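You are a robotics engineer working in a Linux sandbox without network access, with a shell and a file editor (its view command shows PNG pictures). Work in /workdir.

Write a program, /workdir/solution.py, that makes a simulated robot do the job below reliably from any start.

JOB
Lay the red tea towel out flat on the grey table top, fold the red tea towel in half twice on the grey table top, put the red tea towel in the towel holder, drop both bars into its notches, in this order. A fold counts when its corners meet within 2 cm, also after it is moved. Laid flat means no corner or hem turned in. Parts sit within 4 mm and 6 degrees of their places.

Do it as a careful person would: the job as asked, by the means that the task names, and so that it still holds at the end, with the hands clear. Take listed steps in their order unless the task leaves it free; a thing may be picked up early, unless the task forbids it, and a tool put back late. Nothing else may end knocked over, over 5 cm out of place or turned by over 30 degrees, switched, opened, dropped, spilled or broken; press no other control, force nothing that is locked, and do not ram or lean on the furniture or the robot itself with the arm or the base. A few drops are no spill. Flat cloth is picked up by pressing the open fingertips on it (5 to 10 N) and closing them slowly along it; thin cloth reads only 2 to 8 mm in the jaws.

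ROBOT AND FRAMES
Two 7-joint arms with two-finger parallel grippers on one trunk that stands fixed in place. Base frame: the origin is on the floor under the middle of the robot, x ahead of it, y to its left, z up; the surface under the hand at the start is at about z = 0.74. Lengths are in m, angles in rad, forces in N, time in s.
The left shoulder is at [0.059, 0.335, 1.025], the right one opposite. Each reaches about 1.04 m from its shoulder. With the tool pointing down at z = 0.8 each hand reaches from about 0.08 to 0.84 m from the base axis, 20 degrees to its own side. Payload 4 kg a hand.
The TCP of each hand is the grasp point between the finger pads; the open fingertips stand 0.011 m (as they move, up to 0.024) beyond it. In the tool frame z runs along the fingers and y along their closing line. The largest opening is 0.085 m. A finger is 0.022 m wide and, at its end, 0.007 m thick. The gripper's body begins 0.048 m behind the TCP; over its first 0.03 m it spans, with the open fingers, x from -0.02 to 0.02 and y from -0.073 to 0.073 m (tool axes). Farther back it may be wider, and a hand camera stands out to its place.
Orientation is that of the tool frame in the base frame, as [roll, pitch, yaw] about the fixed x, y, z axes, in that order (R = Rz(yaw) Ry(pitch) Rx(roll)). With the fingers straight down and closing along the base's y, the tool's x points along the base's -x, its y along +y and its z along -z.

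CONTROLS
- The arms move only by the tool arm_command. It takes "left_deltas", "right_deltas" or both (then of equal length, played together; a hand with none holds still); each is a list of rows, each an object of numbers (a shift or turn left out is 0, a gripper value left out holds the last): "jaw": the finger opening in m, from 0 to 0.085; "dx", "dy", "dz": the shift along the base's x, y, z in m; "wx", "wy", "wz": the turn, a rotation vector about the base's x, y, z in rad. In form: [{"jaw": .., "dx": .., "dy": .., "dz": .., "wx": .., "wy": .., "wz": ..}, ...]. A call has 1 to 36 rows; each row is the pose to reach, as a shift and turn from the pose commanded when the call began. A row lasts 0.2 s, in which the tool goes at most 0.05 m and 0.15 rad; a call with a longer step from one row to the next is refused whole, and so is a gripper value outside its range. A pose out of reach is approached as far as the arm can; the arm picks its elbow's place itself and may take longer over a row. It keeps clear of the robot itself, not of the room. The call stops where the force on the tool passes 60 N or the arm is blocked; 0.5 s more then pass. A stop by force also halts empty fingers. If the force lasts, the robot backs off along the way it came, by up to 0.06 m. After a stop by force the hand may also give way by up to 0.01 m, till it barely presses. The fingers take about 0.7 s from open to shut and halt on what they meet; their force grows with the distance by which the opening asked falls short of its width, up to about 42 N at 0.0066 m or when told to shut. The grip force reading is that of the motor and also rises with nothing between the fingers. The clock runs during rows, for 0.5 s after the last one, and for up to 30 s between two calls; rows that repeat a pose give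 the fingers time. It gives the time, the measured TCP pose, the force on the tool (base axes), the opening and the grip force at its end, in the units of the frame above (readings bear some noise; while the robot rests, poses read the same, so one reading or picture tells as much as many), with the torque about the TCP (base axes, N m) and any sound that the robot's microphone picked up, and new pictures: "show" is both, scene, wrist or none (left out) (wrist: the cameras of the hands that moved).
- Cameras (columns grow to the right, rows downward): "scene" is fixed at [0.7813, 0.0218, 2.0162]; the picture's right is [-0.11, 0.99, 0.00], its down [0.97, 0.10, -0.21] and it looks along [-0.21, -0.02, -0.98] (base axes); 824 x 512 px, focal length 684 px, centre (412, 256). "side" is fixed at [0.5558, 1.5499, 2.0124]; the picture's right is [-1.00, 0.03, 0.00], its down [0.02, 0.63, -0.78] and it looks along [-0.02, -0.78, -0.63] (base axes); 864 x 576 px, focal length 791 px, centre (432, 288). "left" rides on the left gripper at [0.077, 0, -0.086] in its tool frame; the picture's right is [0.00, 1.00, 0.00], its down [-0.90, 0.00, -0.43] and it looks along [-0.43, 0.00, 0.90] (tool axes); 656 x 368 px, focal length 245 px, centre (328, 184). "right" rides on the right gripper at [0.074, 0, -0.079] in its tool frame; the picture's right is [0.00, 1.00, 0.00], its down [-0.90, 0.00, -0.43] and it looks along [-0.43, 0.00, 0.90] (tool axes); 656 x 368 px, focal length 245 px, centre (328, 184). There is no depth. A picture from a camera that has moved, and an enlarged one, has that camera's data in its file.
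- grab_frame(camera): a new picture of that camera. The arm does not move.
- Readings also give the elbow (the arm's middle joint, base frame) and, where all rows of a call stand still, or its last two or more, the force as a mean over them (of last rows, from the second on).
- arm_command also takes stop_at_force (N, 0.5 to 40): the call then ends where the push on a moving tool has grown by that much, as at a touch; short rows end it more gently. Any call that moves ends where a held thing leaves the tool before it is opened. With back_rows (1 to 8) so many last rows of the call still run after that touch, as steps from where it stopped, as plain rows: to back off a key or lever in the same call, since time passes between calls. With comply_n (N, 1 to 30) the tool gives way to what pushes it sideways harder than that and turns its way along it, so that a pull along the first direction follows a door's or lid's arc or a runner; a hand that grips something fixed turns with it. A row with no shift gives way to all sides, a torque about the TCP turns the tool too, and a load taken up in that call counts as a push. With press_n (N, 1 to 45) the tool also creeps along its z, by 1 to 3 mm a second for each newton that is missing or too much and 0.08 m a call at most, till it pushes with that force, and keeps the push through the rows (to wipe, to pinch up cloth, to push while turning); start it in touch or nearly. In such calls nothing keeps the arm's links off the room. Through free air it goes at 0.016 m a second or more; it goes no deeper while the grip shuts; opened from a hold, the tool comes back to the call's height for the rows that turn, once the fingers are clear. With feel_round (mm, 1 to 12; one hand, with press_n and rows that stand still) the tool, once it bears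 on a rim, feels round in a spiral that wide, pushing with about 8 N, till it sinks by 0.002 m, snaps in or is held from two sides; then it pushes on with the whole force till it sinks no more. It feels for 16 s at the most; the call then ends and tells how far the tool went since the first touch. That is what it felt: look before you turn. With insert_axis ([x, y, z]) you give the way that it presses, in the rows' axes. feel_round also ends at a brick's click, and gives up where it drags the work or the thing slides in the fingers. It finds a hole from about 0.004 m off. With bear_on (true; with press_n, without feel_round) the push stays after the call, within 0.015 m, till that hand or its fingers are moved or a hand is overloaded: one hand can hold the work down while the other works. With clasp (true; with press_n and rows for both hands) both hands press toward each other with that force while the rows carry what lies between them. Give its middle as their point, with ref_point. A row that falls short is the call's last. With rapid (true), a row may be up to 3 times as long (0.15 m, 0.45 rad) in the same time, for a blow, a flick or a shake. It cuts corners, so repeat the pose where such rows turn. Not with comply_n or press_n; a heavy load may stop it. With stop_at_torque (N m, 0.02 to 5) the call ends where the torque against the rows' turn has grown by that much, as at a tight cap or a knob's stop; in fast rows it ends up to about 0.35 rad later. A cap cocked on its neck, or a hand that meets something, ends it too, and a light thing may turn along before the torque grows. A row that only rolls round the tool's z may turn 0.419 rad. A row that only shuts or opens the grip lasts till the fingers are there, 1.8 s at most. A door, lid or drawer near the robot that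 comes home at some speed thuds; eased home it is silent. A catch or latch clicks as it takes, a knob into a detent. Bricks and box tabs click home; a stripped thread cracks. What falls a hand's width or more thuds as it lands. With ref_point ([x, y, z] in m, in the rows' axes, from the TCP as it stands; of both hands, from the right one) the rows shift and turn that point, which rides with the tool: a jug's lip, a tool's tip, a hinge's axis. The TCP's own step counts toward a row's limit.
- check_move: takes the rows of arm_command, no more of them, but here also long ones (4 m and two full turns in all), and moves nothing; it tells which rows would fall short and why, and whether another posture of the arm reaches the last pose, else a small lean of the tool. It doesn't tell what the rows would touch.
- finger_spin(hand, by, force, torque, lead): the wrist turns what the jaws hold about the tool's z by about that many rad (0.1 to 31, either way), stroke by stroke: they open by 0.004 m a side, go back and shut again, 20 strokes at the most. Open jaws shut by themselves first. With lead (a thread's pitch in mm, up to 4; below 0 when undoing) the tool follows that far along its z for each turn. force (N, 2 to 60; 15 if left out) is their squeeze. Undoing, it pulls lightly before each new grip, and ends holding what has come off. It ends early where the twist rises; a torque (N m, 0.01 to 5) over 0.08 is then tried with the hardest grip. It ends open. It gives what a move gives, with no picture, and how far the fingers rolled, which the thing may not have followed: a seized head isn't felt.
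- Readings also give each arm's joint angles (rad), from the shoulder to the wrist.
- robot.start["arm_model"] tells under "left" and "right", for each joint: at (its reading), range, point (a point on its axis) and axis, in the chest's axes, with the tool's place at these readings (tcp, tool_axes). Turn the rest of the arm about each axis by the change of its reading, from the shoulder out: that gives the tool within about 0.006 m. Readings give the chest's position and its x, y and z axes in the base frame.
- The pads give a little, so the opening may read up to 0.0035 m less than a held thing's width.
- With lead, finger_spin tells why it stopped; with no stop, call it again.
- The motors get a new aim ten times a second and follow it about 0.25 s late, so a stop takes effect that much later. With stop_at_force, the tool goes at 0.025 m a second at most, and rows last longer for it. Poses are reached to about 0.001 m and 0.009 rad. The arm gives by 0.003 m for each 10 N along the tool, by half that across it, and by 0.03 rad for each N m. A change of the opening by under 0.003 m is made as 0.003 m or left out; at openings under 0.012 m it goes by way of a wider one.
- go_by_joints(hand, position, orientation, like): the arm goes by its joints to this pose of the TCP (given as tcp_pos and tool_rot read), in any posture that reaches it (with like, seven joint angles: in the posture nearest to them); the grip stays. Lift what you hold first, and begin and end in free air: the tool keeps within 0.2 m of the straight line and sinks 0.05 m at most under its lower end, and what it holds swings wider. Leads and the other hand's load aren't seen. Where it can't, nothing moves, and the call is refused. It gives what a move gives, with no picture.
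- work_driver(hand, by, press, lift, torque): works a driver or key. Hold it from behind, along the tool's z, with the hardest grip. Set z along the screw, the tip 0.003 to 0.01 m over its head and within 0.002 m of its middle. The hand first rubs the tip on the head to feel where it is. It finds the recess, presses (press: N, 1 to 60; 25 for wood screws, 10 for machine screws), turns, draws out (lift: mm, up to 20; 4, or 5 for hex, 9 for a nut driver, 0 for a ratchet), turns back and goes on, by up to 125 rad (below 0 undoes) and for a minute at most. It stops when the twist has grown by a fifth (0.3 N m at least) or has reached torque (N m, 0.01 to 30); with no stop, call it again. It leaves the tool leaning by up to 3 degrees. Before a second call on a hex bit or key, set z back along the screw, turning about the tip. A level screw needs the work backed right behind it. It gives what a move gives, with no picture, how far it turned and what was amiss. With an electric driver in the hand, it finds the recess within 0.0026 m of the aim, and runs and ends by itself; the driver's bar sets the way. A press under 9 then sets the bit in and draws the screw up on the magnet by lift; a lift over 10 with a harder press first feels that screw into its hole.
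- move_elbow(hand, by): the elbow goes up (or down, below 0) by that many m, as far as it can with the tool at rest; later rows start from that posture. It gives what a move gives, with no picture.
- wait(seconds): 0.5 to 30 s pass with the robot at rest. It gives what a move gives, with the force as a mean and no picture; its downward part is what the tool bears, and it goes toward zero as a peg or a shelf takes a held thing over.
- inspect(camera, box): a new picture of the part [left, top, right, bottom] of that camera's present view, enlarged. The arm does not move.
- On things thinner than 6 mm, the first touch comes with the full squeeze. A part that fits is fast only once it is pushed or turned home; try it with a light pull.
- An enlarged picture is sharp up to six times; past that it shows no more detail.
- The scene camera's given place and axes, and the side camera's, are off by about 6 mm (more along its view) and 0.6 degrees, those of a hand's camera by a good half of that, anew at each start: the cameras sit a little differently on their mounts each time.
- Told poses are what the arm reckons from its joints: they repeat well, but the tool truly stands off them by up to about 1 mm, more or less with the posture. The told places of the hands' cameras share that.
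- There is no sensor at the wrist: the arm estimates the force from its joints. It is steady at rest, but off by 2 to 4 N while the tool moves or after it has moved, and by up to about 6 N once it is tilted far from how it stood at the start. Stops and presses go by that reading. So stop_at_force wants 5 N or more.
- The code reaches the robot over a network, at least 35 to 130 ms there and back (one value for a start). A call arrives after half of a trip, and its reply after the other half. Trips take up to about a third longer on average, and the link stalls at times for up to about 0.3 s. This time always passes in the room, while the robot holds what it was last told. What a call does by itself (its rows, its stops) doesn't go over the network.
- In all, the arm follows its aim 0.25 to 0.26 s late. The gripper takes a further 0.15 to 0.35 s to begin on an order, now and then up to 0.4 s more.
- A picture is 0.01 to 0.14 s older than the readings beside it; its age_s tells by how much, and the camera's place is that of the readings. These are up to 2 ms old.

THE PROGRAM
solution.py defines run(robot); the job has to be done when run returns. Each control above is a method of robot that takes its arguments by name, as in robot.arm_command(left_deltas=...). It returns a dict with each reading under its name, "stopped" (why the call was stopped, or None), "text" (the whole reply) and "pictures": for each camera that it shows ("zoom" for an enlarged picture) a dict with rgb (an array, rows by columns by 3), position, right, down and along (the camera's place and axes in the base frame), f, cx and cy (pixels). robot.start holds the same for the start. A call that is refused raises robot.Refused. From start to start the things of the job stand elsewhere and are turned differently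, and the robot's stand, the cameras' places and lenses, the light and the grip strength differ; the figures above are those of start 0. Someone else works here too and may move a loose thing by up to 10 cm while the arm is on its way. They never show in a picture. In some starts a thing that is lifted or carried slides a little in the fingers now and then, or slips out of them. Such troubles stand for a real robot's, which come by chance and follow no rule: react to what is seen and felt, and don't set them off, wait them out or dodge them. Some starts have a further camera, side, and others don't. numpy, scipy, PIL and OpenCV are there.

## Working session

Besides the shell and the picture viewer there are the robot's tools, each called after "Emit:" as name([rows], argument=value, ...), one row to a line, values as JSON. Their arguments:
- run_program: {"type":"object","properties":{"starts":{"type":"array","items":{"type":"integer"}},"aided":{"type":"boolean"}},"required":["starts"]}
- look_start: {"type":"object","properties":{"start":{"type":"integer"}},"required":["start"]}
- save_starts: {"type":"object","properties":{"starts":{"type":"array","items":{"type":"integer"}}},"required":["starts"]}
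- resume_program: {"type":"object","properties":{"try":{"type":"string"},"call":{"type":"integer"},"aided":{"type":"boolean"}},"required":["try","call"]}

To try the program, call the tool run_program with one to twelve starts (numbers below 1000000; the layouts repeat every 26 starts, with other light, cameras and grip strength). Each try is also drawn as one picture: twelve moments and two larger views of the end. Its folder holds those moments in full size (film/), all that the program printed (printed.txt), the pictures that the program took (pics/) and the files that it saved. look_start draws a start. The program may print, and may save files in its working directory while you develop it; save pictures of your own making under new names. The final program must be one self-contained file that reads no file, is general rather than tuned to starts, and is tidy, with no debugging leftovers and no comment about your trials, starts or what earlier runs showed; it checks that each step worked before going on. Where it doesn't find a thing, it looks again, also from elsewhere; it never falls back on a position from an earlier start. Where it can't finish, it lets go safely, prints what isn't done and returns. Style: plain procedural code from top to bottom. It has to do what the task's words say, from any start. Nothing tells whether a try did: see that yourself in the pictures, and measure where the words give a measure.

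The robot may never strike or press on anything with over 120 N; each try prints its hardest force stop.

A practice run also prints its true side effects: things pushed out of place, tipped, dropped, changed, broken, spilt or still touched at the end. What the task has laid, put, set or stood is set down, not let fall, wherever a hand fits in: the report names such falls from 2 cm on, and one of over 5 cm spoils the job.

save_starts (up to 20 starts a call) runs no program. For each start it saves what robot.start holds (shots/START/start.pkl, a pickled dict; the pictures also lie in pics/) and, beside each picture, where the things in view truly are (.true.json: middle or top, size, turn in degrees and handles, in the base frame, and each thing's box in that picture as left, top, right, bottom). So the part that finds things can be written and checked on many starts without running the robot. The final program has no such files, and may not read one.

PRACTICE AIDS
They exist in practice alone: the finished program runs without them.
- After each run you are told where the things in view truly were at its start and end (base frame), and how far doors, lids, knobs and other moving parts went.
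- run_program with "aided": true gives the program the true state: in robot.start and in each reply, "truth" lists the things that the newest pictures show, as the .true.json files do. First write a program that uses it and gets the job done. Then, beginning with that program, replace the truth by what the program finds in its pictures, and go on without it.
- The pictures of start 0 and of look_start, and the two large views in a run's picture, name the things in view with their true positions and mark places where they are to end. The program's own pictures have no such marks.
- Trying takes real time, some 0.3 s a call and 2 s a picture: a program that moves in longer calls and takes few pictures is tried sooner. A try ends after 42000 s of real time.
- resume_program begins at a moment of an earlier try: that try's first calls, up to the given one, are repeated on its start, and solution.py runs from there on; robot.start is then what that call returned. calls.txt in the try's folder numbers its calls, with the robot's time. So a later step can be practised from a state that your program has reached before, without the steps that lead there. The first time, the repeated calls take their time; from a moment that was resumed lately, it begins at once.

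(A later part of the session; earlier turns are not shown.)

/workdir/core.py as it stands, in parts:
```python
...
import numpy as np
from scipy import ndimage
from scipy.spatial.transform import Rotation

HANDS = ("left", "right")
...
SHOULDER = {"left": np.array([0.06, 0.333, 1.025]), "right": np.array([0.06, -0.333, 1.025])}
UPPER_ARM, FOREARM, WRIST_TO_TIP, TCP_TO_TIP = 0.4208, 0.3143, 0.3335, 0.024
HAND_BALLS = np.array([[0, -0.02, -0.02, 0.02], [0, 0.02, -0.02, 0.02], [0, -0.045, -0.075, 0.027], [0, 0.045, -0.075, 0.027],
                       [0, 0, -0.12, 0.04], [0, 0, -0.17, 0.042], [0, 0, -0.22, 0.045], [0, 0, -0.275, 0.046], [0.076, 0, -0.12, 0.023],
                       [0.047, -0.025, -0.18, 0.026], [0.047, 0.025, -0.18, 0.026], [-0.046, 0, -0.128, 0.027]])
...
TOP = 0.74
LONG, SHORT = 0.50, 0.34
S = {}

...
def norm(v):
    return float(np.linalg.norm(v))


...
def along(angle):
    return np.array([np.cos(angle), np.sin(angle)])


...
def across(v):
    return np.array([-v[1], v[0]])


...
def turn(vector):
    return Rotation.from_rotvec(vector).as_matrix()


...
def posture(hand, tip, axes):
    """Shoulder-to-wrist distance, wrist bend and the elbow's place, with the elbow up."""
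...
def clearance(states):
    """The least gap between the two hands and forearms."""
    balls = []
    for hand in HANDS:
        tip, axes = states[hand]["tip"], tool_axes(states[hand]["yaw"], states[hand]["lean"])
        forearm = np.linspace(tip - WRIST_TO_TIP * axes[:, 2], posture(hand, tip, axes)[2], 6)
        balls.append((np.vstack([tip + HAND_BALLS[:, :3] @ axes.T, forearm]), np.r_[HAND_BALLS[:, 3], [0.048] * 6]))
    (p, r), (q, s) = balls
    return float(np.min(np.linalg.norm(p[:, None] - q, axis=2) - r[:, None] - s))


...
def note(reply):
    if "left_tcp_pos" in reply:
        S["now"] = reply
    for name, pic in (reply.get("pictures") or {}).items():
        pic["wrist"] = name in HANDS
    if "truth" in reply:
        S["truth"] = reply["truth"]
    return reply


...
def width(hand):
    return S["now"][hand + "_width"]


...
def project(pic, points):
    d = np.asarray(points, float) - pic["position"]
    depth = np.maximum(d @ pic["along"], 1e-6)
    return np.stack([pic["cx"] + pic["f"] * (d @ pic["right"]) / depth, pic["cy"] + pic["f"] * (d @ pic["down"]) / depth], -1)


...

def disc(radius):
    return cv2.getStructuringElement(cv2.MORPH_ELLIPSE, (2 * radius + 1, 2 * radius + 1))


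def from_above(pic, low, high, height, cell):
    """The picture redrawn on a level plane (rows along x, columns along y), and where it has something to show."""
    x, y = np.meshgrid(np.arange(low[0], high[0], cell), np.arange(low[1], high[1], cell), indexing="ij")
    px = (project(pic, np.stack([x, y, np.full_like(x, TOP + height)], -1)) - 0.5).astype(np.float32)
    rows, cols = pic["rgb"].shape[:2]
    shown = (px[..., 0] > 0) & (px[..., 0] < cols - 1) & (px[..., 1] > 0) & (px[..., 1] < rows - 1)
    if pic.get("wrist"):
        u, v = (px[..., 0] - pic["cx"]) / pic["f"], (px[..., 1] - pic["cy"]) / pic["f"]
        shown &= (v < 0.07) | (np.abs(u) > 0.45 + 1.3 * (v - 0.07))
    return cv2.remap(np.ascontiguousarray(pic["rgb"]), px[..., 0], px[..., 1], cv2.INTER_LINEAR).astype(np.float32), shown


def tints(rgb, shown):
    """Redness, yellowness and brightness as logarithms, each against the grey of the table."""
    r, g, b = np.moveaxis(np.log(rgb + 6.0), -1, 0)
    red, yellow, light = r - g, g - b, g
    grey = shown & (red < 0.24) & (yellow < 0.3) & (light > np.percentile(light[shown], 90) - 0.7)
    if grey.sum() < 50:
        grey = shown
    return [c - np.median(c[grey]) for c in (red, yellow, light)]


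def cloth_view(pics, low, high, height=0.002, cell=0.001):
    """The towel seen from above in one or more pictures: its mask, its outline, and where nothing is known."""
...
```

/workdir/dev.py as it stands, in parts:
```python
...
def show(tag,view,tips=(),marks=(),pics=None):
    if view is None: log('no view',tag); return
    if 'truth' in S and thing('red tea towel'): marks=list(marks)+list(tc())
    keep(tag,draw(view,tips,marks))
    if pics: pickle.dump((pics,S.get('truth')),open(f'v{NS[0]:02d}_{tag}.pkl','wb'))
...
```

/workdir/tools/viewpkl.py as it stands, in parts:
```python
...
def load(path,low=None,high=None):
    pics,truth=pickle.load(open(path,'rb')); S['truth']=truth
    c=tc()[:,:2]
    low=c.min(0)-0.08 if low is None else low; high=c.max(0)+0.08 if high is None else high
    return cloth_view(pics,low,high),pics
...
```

View /tmp/m.jpg

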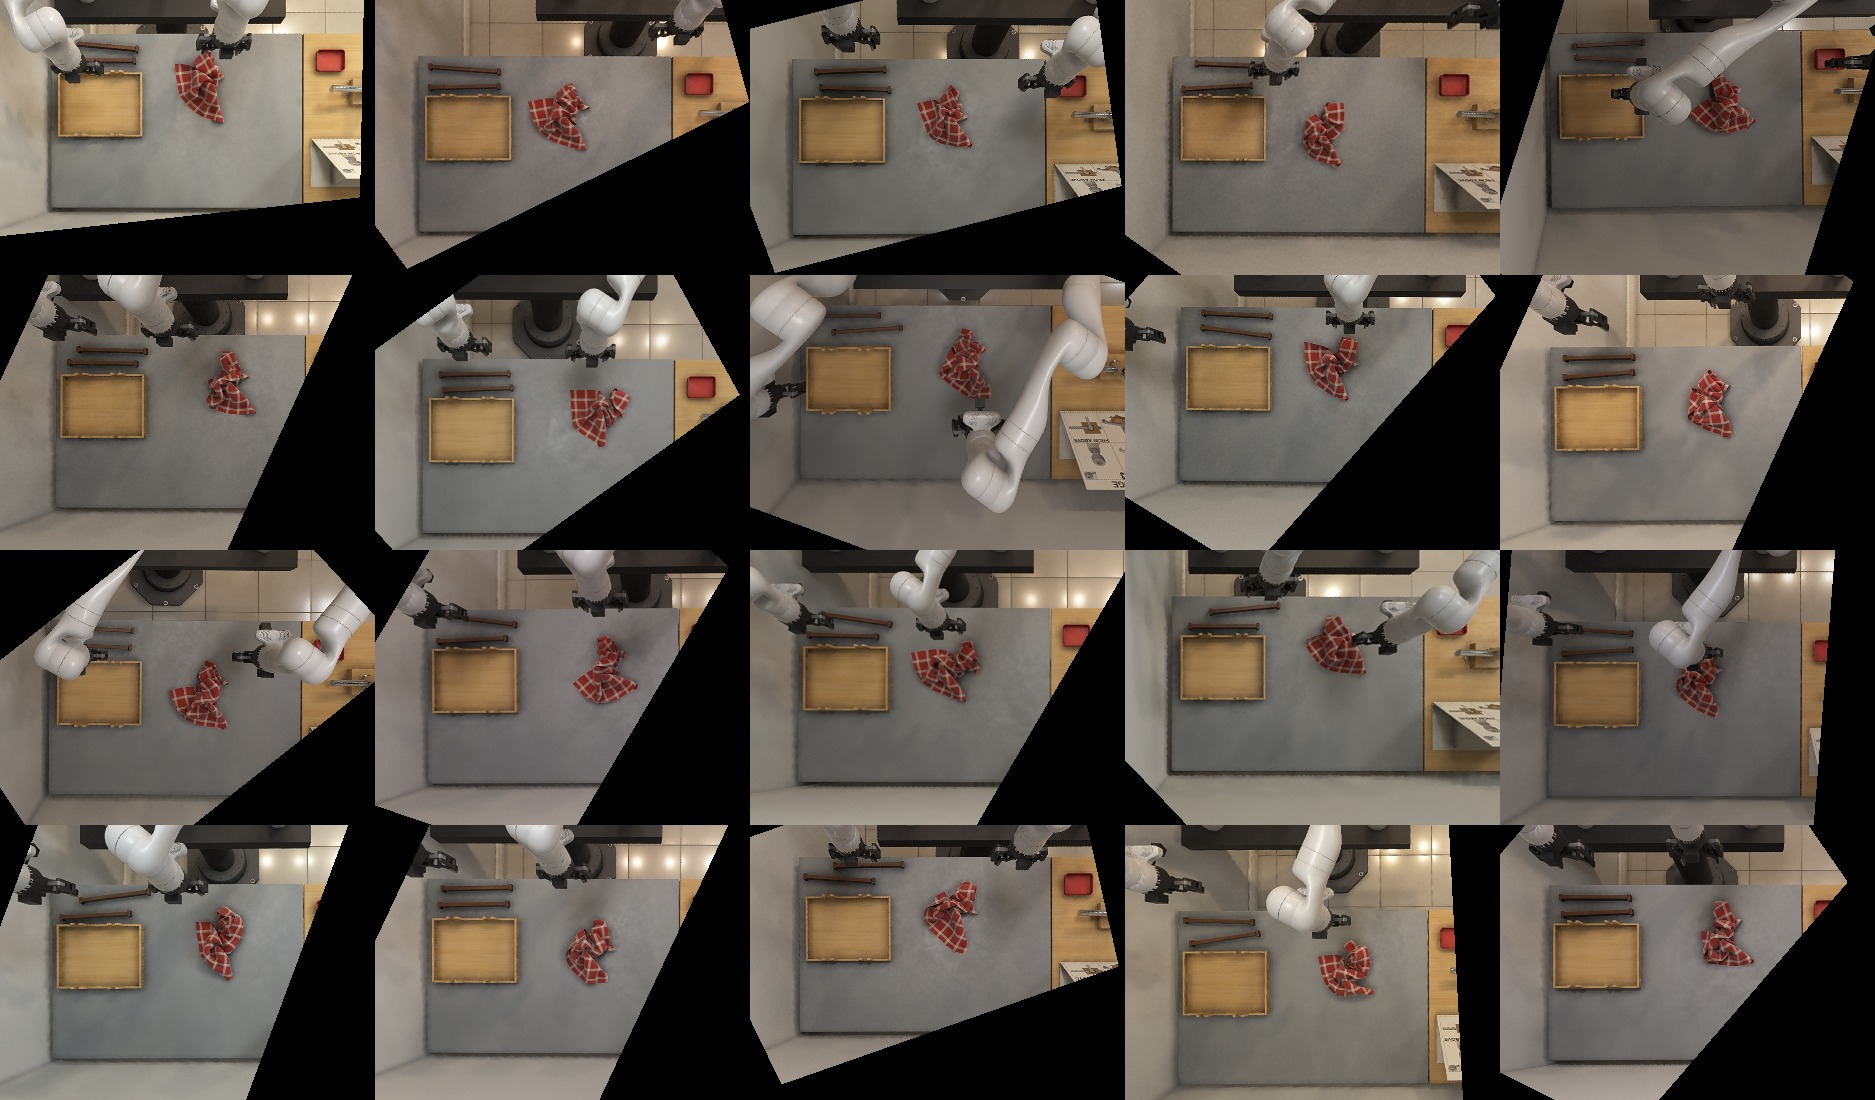

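```bash
cd /workdir; python3 - <<'E'
s=open('core.py').read()
s=s.replace("from scipy import ndimage\n","from scipy import ndimage, optimize\n")
s=s.replace('''LONG, SHORT = 0.50, 0.34
S = {}''','''LONG, SHORT = 0.50, 0.345
HOLDER, RIM, NOTCH_AT, NOTCH_FLOOR = np.array([0.252, 0.332]), 0.029, 0.07, 0.042
BAR, SHAFT, CAP = 0.28, 0.014, 0.022
S = {"mount": {hand: np.zeros(6) for hand in HANDS}}''')
s=s.replace('''    for name, pic in (reply.get("pictures") or {}).items():
        pic["wrist"] = name in HANDS
''','''    pics = reply.get("pictures") or {}
    for hand in HANDS:
        if hand in pics:
            pics[hand] = {**remounted(pics[hand], S["mount"][hand]), "hand": hand, "jaw": width(hand)}
''')
s=s.replace('''    if pic.get("wrist"):
        u, v = (px[..., 0] - pic["cx"]) / pic["f"], (px[..., 1] - pic["cy"]) / pic["f"]
        shown &= (v < 0.07) | (np.abs(u) > 0.45 + 1.3 * (v - 0.07))
''','''    if "jaw" in pic:
        u, v = np.abs(px[..., 0] - pic["cx"]) / pic["f"], (px[..., 1] - pic["cy"]) / pic["f"]
        gap = 4.0 * pic["jaw"]
        shown &= (v < 0.11) | (u > 0.12 + gap + 1.25 * (v - 0.11)) | ((u < gap - 0.05) & (v < 0.55))
''')
s=s.replace('''def disc(radius):''','''def remounted(pic, fix):
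    """The picture with its camera shifted and turned a little, both in the camera's own axes."""
    axes = np.array([pic["right"], pic["down"], pic["along"]], float)
    return {**pic, "position": pic["position"] + fix[:3] @ axes, **dict(zip(("right", "down", "along"), turn(fix[3:]) @ axes))}


def disc(radius):''')
s=s.replace('''        forearm = np.linspace(tip - WRIST_TO_TIP * axes[:, 2], posture(hand, tip, axes)[2], 6)
        balls.append((np.vstack([tip + HAND_BALLS[:, :3] @ axes.T, forearm]), np.r_[HAND_BALLS[:, 3], [0.048] * 6]))''','''        elbow = posture(hand, tip, axes)[2]
        arm = np.vstack([np.linspace(tip - WRIST_TO_TIP * axes[:, 2], elbow, 7), np.linspace(elbow, SHOULDER[hand], 8)])
        balls.append((np.vstack([tip + HAND_BALLS[:, :3] @ axes.T, arm]), np.r_[HAND_BALLS[:, 3], [0.048] * len(arm)]))''')
s=s.replace("The least gap between the two hands and forearms.","The least gap between the two hands and arms.")
open('core.py','w').write(s)
E
cat > find.py <<'E'
# ---------------------------------------------------------------- finding the table, the holder and the bars

def ramp(values, zero, one):
    return np.clip((values - zero) / (one - zero), 0.0, 1.0)


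def looks_like(rgb, shown):
    """How much each place looks like the table, the holder's pale wood and a bar's dark wood, from 0 to 1."""
    red, yellow, light = tints(rgb, shown)
    return {"table": ramp(np.hypot(red, yellow), 0.13, 0.07) * ramp(np.abs(light), 0.7, 0.45),
            "holder": ramp(yellow, 0.08, 0.42) * ramp(red, 0.8, 0.6),
            "bar": ramp(red, 0.1, 0.3) * ramp(red, 0.95, 0.75) * ramp(light, -0.05, -0.3) * ramp(yellow - 0.5 * red, 0.25, 0.15)}


def table_edge(pics, low, high, axis, sign):
    """Where between low and high the grey top begins (sign 1) or ends (sign -1) along x (axis 0) or y (axis 1); None if not seen."""
    cell, grey, seen = 0.002, 0.0, 0.0
    for pic in pics:
        rgb, shown = from_above(pic, low, high, 0.0, cell)
        if shown.sum() > 500:
            grey, seen = grey + (looks_like(rgb, shown)["table"] * shown).sum(1 - axis), seen + shown.sum(1 - axis)
    if np.ndim(seen) == 0:
        return None
    part = np.where(seen > 25, grey / np.maximum(seen, 1), np.nan)
    step = np.nan_to_num(sign * np.convolve(part, np.r_[np.ones(6), -np.ones(6)] / 6, "valid"))
    best = int(np.argmax(step))
    return low[axis] + (best + 5.5) * cell if step[best] > 0.3 else None


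def best_match(pic, kind, low, high, height, shape, ring, angles):
    """Candidates (score, x, y, angle), the best first, for a filled rectangle of that kind with a clear ring round it."""
    cell = 0.004
    rgb, shown = from_above(pic, low, high, height, cell)
    likeness = looks_like(cv2.GaussianBlur(rgb, (0, 0), 0.5), shown)[kind].astype(np.float32)
    field = np.where(shown, likeness - 0.5, 0.0).astype(np.float32)
    reach = np.arange(-(k := int(norm(shape) / 2 / cell) + 8), k + 1) * cell
    x, y = np.meshgrid(reach, reach, indexing="ij")
    scores = []
    for angle in angles:
        out = np.maximum(np.abs(x * math.cos(angle) + y * math.sin(angle)) - shape[0] / 2, np.abs(y * math.cos(angle) - x * math.sin(angle)) - shape[1] / 2)
        inside, outside = (out < 0) & (out > -0.012), (out > 0.004) & (out < 0.004 + ring)
        scores.append(cv2.filter2D(field, -1, (inside / inside.sum() - outside / outside.sum()).astype(np.float32), borderType=cv2.BORDER_CONSTANT))
    score, turned = np.max(scores, 0), np.argmax(scores, 0)
    peaks = np.argwhere((score == ndimage.maximum_filter(score, 7)) & (score > 0.3))
    return sorted(((score[i, j], low[0] + i * cell, low[1] + j * cell, angles[turned[i, j]]) for i, j in peaks), reverse=True)


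def placed(pose, points):
    """Points given in a thing's own axes, in the base frame."""
    return pose[:2] + np.outer(points[:, 0], along(pose[2])) + np.outer(points[:, 1], across(along(pose[2])))


def fit_edges(pic, kind, pose, model):
    """Refines a pose (x, y, angle) by edge points (u, v, height, outward u, outward v); None if too few of them are found."""
    pose, model = np.array(pose, float), np.array(model, float)
    rgb, shown = from_above(pic, pose[:2] - 0.3, pose[:2] + 0.3, 0.0, 0.005)
    for reach in (0.014, 0.005):
        steps = np.arange(-reach - 0.003, reach + 0.0031, 0.00025)
        points, normals = placed(pose, model), placed(np.r_[0.0, 0.0, pose[2]], model[:, 3:])
        xy = points[:, None] + steps[:, None] * normals[:, None]
        colours, free = sample(pic, np.dstack([xy, np.broadcast_to(TOP + model[:, 2:3], xy.shape[:2])]))
        profile = looks_like(np.vstack([colours.reshape(-1, 3), rgb[shown]]), np.r_[np.zeros(free.size, bool), np.ones(shown.sum(), bool)])[kind]
        fall = -ndimage.gaussian_filter1d(profile[:free.size].reshape(free.shape), 5, axis=1, order=1, mode="nearest")[:, 12:-12]
        good = free.all(1) & (fall.max(1) > 0.02)
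        if good.mean() < 0.45 or np.linalg.eigvalsh(model[good, 3:].T @ model[good, 3:]).min() < 3:
            return None
        found = (points + steps[12:-12][fall.argmax(1)][:, None] * normals)[good]
        fit = optimize.least_squares(lambda p: np.r_[np.sum((found - placed(p, model[good])) * normals[good], 1) - p[3], p[3]],
                                     np.r_[pose, 0.0], loss="cauchy", f_scale=0.0007)
        pose = fit.x[:3]
    return pose if np.median(np.abs(fit.fun)) < 0.0015 else None


def holder_in(pic, low, high, exact=True):
    """The holder's middle and the angle of its short sides, or None."""
    found = best_match(pic, "holder", low, high, RIM, HOLDER, 0.016, np.radians(np.arange(-24, 25, 3)))
    if not found or not exact:
        return np.array(found[0][1:]) if found else None
    clear = [v for v in np.linspace(-0.156, 0.156, 53) if abs(abs(v) - NOTCH_AT - 0.005) > 0.038]
    model = [(s * HOLDER[0] / 2, v, RIM, s, 0) for s in (-1, 1) for v in clear]
    model += [(u, s * HOLDER[1] / 2, RIM, 0, s) for s in (-1, 1) for u in np.linspace(-0.11, 0.11, 19)]
    return fit_edges(pic, "holder", found[0][1:], model)


def bars_in(pic, low, high, base=0.0):
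    """Rough poses of the bars that lie so high over the table."""
    bars = []
    for score, *pose in best_match(pic, "bar", low, high, base + CAP / 2, (BAR, SHAFT), 0.008, np.radians(np.arange(-88, 91, 2))):
        if score > 0.42 and all(abs((pose[:2] - b[:2]) @ across(along(b[2]))) > 0.02 for b in bars):
            bars.append(np.array(pose))
    return bars


def exact_bar(pic, pose, base=0.0):
    model = [(u, s * SHAFT / 2, base + 0.016, 0, s) for s in (-1, 1) for u in np.linspace(-0.11, 0.11, 12)]
    model += [(s * BAR / 2, v, base + CAP - 0.001, s, 0) for s in (-1, 1) for v in np.linspace(-0.007, 0.007, 8)]
    return fit_edges(pic, "bar", pose, model)
E
python3 - <<'E'
s=open('/workdir/core.py').read()
a=s.index('def from_above'); b=s.index('def tints')
s=s[:a]+'''def sample(pic, points):
    """The picture's colours at a grid of points, and which of them it shows clear of the hand's own fingers."""
    px = (project(pic, points) - 0.5).astype(np.float32)
    rows, cols = pic["rgb"].shape[:2]
    shown = (px[..., 0] > 0) & (px[..., 0] < cols - 1) & (px[..., 1] > 0) & (px[..., 1] < rows - 1)
    if "jaw" in pic:
        u, v = np.abs(px[..., 0] - pic["cx"]) / pic["f"], (px[..., 1] - pic["cy"]) / pic["f"]
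        gap = 4.0 * pic["jaw"]
        shown &= (v < 0.11) | (u > 0.12 + gap + 1.25 * (v - 0.11)) | ((u < gap - 0.05) & (v < 0.55))
    return cv2.remap(np.asarray(pic["rgb"], np.float32), px[..., 0], px[..., 1], cv2.INTER_LINEAR), shown


def from_above(pic, low, high, height, cell):
    """The picture redrawn on a level plane (rows along x, columns along y), and where it has something to show."""
    x, y = np.meshgrid(np.arange(low[0], high[0], cell), np.arange(low[1], high[1], cell), indexing="ij")
    return sample(pic, np.stack([x, y, np.full_like(x, TOP + height)], -1))


'''+s[b:]
open('/workdir/core.py','w').write(s)
E
cat > tools/tfind.py <<'E'
import pickle,json,glob,time
for f in ('core','find'): exec(open(f'/workdir/{f}.py').read())
for s in range(20):
    d=pickle.load(open(f'/workdir/shots/{s}/start.pkl','rb'))
    tr=json.load(open(glob.glob(f'/workdir/shots/{s}/pics/*scene.true.json')[0])); tr=tr if isinstance(tr,list) else tr.get('things',tr)
    g=lambda n:[t for t in tr if t['name']==n]
    tb=np.array(g('grey table top')[0]['top'][:2]); p=d['pictures']['scene']; t=time.time()
    m=best_match(p,'holder',(0.15,-1.1),(1.15,0.7),RIM,HOLDER,0.016,np.radians(np.arange(-24,25,3)))
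    h=np.array(m[0][1:3]); v=cloth_view([p],np.array([0.2,h[1]+0.1]),np.array([1.1,h[1]+0.8]),0.02,0.002)
    n=table_edge([p],(0.12,h[1]+0.2),(h[0],h[1]+0.7),0,1); l=table_edge([p],(h[0]-0.25,h[1]+0.55),(h[0]+0.25,h[1]+1.0),1,-1)
    print(s,np.round([x[0] for x in m[:3]],2),np.round(h-tb+[0.06,0.3],3),round(m[0][3],2),np.round(v['middle']-g('red tea towel')[0]['centre'][:2],2),n and round(n-tb[0]+0.345,3),l and round(l-tb[1]-0.499,3),round(time.time()-t,1))
for f in sorted(glob.glob('/workdir/runs/021_*/v01_survey.pkl')+glob.glob('/workdir/runs/021_*/v12_survey.pkl')):
    pics,tr=pickle.load(open(f,'rb')); tb=np.array([t for t in tr if t['name']=='grey table top'][0]['top'][:2]); h=tb-[0.06,0.3]
    for p in pics: p['jaw']=0.06
    n=table_edge(pics,(0.12,h[1]+0.2),(h[0],h[1]+0.7),0,1); l=table_edge(pics,(h[0]-0.25,h[1]+0.55),(h[0]+0.25,h[1]+1.0),1,-1)
    print(f[-28:],n and round(n-tb[0]+0.345,3),l and round(l-tb[1]-0.499,3))
out=pickle.load(open('/workdir/runs/022_start18/shots.pkl','rb'))
for tag,p,z,*_ in out[:3]:
    p['jaw']=0.085; t=time.time()
    print(tag,holder_in(p,(0.4,-0.6),(1.0,0.05)),[(np.round(b,3),exact_bar(p,b)) for b in bars_in(p,(0.3,-0.6),(0.9,0.05))],time.time()-t)
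E
python3 tools/tfind.py
```

```text
0 [0.69 0.35 0.34] [0.004 0.006] 0.0 [ 0.02 -0.01] 0.0 0.008 0.2
1 [0.79 0.4  0.37] [-0.004 -0.02 ] 0.0 [ 0.01 -0.04] -0.01 -0.016 0.2
2 [0.82 0.45 0.39] [ 0.008 -0.022] 0.0 [ 0.01 -0.03] 0.002 -0.022 0.2
3 [0.63 0.36 0.35] [-0.    -0.008] 0.0 [ 0.01 -0.01] -0.006 -0.002 0.2
4 [0.6  0.42 0.38] [0.004 0.002] 0.0 [ 0.02 -0.  ] -0.004 0.004 0.2
5 [0.75 0.41 0.31] [0.008 0.026] 0.0 [0.03 0.01] 0.004 0.018 0.2
6 [0.78 0.39] [ 0.004 -0.006] 0.0 [ 0.01 -0.04] -0.0 -0.006 0.2
7 [0.75 0.3 ] [-0.012  0.002] 0.0 [ 0.02 -0.  ] -0.014 -0.0 0.2
8 [0.78 0.42] [-0.004  0.026] 0.0 [ 0.01 -0.  ] -0.004 0.026 0.2
9 [0.79 0.42 0.39] [0.006 0.008] 0.0 [ 0.02 -0.  ] -0.002 0.004 0.2
10 [0.65 0.35 0.32] [-0.002 -0.004] 0.0 [ 0.02 -0.02] -0.062 0.002 0.2
11 [0.82 0.42] [0.004 0.016] 0.0 [0.03 0.  ] -0.0 0.012 0.2
12 [0.78 0.39] [-0.     0.002] 0.0 [ 0.01 -0.03] -0.004 -0.002 0.2
13 [0.67 0.4  0.34] [ 0.006 -0.012] 0.0 [ 0.02 -0.02] 0.0 -0.01 0.2
14 [0.8  0.42 0.4 ] [0.006 0.004] 0.0 [ 0.05 -0.01] None 0.002 0.2
15 [0.8  0.42] [0.008 0.014] 0.0 [ 0.01 -0.  ] -0.0 0.012 0.2
16 [0.79 0.42 0.36] [-0.016  0.014] 0.0 [0. 0.] -0.02 0.014 0.2
17 [0.76 0.39 0.32] [0.    0.002] 0.0 [ 0.03 -0.02] -0.008 0.002 0.2
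18 [0.74 0.38 0.34] [0.012 0.018] 0.0 [ 0.01 -0.01] None 0.01 0.2
19 [0.79 0.39 0.34] [0.012 0.002] 0.0 [ 0.03 -0.  ] 0.004 0.006 0.2
ns/021_start0/v01_survey.pkl 0.006 0.004
ns/021_start0/v12_survey.pkl 0.006 0.004
s/021_start18/v01_survey.pkl None 0.006
ns/021_start3/v01_survey.pkl -0.006 0.006
ns/021_start3/v12_survey.pkl -0.134 0.006
ns/021_start4/v01_survey.pkl -0.004 0.002
ns/021_start4/v12_survey.pkl -0.004 0.002
ns/021_start7/v01_survey.pkl -0.002 0.004
ns/021_start7/v12_survey.pkl -0.002 0.004
ns/021_start9/v01_survey.pkl -0.008 0.004
ns/021_start9/v12_survey.pkl -0.178 0.004
top [ 0.72059673 -0.27370559  0.00812741] [(array([ 0.544, -0.28 , -1.431]), array([ 0.5472004 , -0.28630921, -1.42152049])), (array([ 0.476, -0.3  ,  1.536]), array([ 0.48044636, -0.31902138,  1.5485845 ]))] 0.3164246082305908
top [ 0.71410202 -0.2734906   0.00240628] [(array([ 0.54 , -0.28 , -1.431]), array([ 0.54149871, -0.27328385, -1.42043203])), (array([ 0.472, -0.288,  1.536]), None)] 0.2995922565460205
nearfork None [(array([ 0.54 , -0.284, -1.431]), array([ 0.54422828, -0.26859762, -1.4160144 ]))] 0.2923903465270996
```

```bash
cd /workdir; cat > /tmp/a.py <<'E'
import pickle
for f in ('core','find'): exec(open(f'/workdir/{f}.py').read())
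out=pickle.load(open('/workdir/runs/022_start18/shots.pkl','rb'))
ims=[]
for tag,p,z,*_ in [out[0],out[1],out[2]]:
    p['jaw']=0.085
    rgb,sh=from_above(p,(0.42,-0.5),(0.62,-0.1),0.021,0.0007)
    L=looks_like(rgb,sh)
    ims.append(np.hstack([rgb*(0.5+0.5*sh[...,None])]+[np.repeat(L[k][...,None]*255,3,2) for k in ('bar','holder')]))
cv2.imwrite('/tmp/m.jpg',np.vstack(ims)[...,::-1].astype(np.uint8),[1,92])
E
python3 /tmp/a.py
```

```text
(no output)
```

View /tmp/m.jpg

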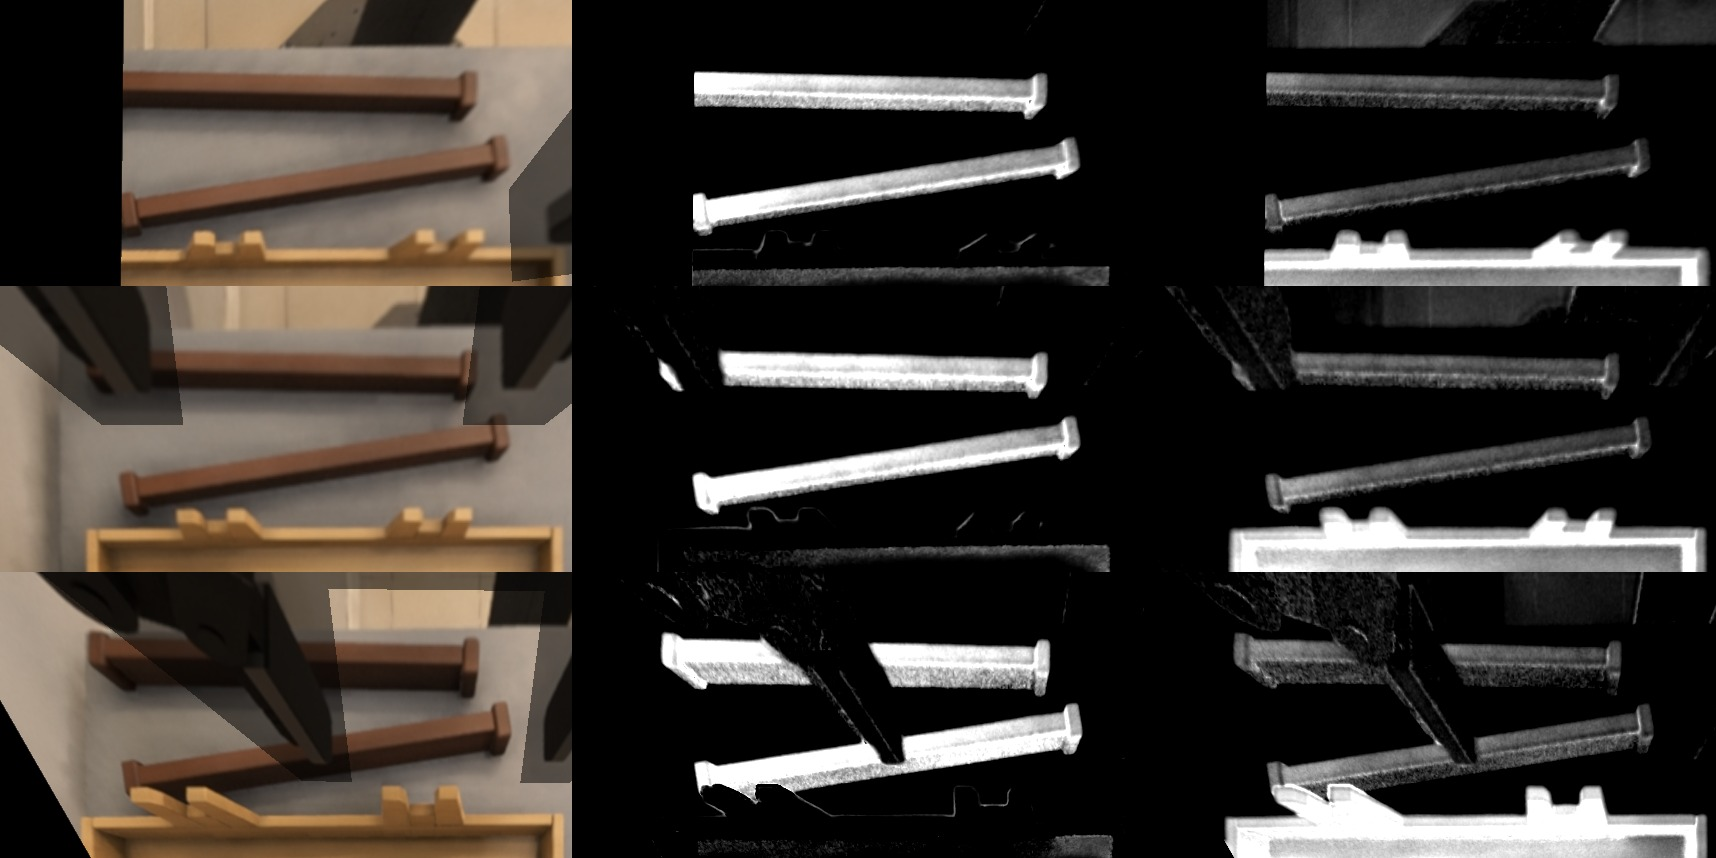

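```bash
cd /workdir; ls; wc -l *.py; cat solution.py
```

```text
cloth.py
core.py
dev.py
find.py
fold.py
pics
runs
shots
solution.py
start0
tools
  312 cloth.py
  399 core.py
   58 dev.py
   97 find.py
  108 fold.py
   17 solution.py
  991 total
for f in ('core','cloth','fold','dev'): exec(open(f'/workdir/{f}.py').read())
def run(robot):
    begin(robot); tb=thing('grey table top')[0]['top'][:2]; set_table(tb)
    hx,hy=tb[0]-0.06,tb[1]-0.3
    out=[]
    def shot(tag,tip,yaw,lean=(0,0)):
        r=move({'right':{'tip':tip,'yaw':yaw,'lean':lean,'jaw':0.085}},show='wrist'); p=r['pictures']['right']
        z=note(robot.inspect(camera='right',box=[164,40,492,224]))['pictures']['zoom']
        keep(tag,p['rgb']); keep(tag+'z',z['rgb']); out.append((tag,p,z,S['truth'],S['now']['right_tcp_pos'],S['now']['right_tool_rot']))
    shot('top',at([hx,hy],0.25),math.pi/2)
    shot('top',at([hx-0.1,hy],0.2),math.pi)
    shot('nearfork',at([hx-0.12,hy+0.08],0.085),math.pi)
    shot('nearfork',at([hx-0.07,hy+0.08],0.1),math.pi,(-0.5,0))
    shot('side',at([hx-0.126,hy+0.05],0.09),1.5*math.pi)
    shot('side',at([hx-0.126,hy+0.1],0.09),1.5*math.pi,(0,-0.5))
    shot('bars',at([hx-0.2,hy+0.07],0.06),1.5*math.pi)
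    pickle.dump(out,open('shots.pkl','wb')); log([t for t in S['truth'] if 'towel h' in t['name'] or 'bar' in t['name']])
```

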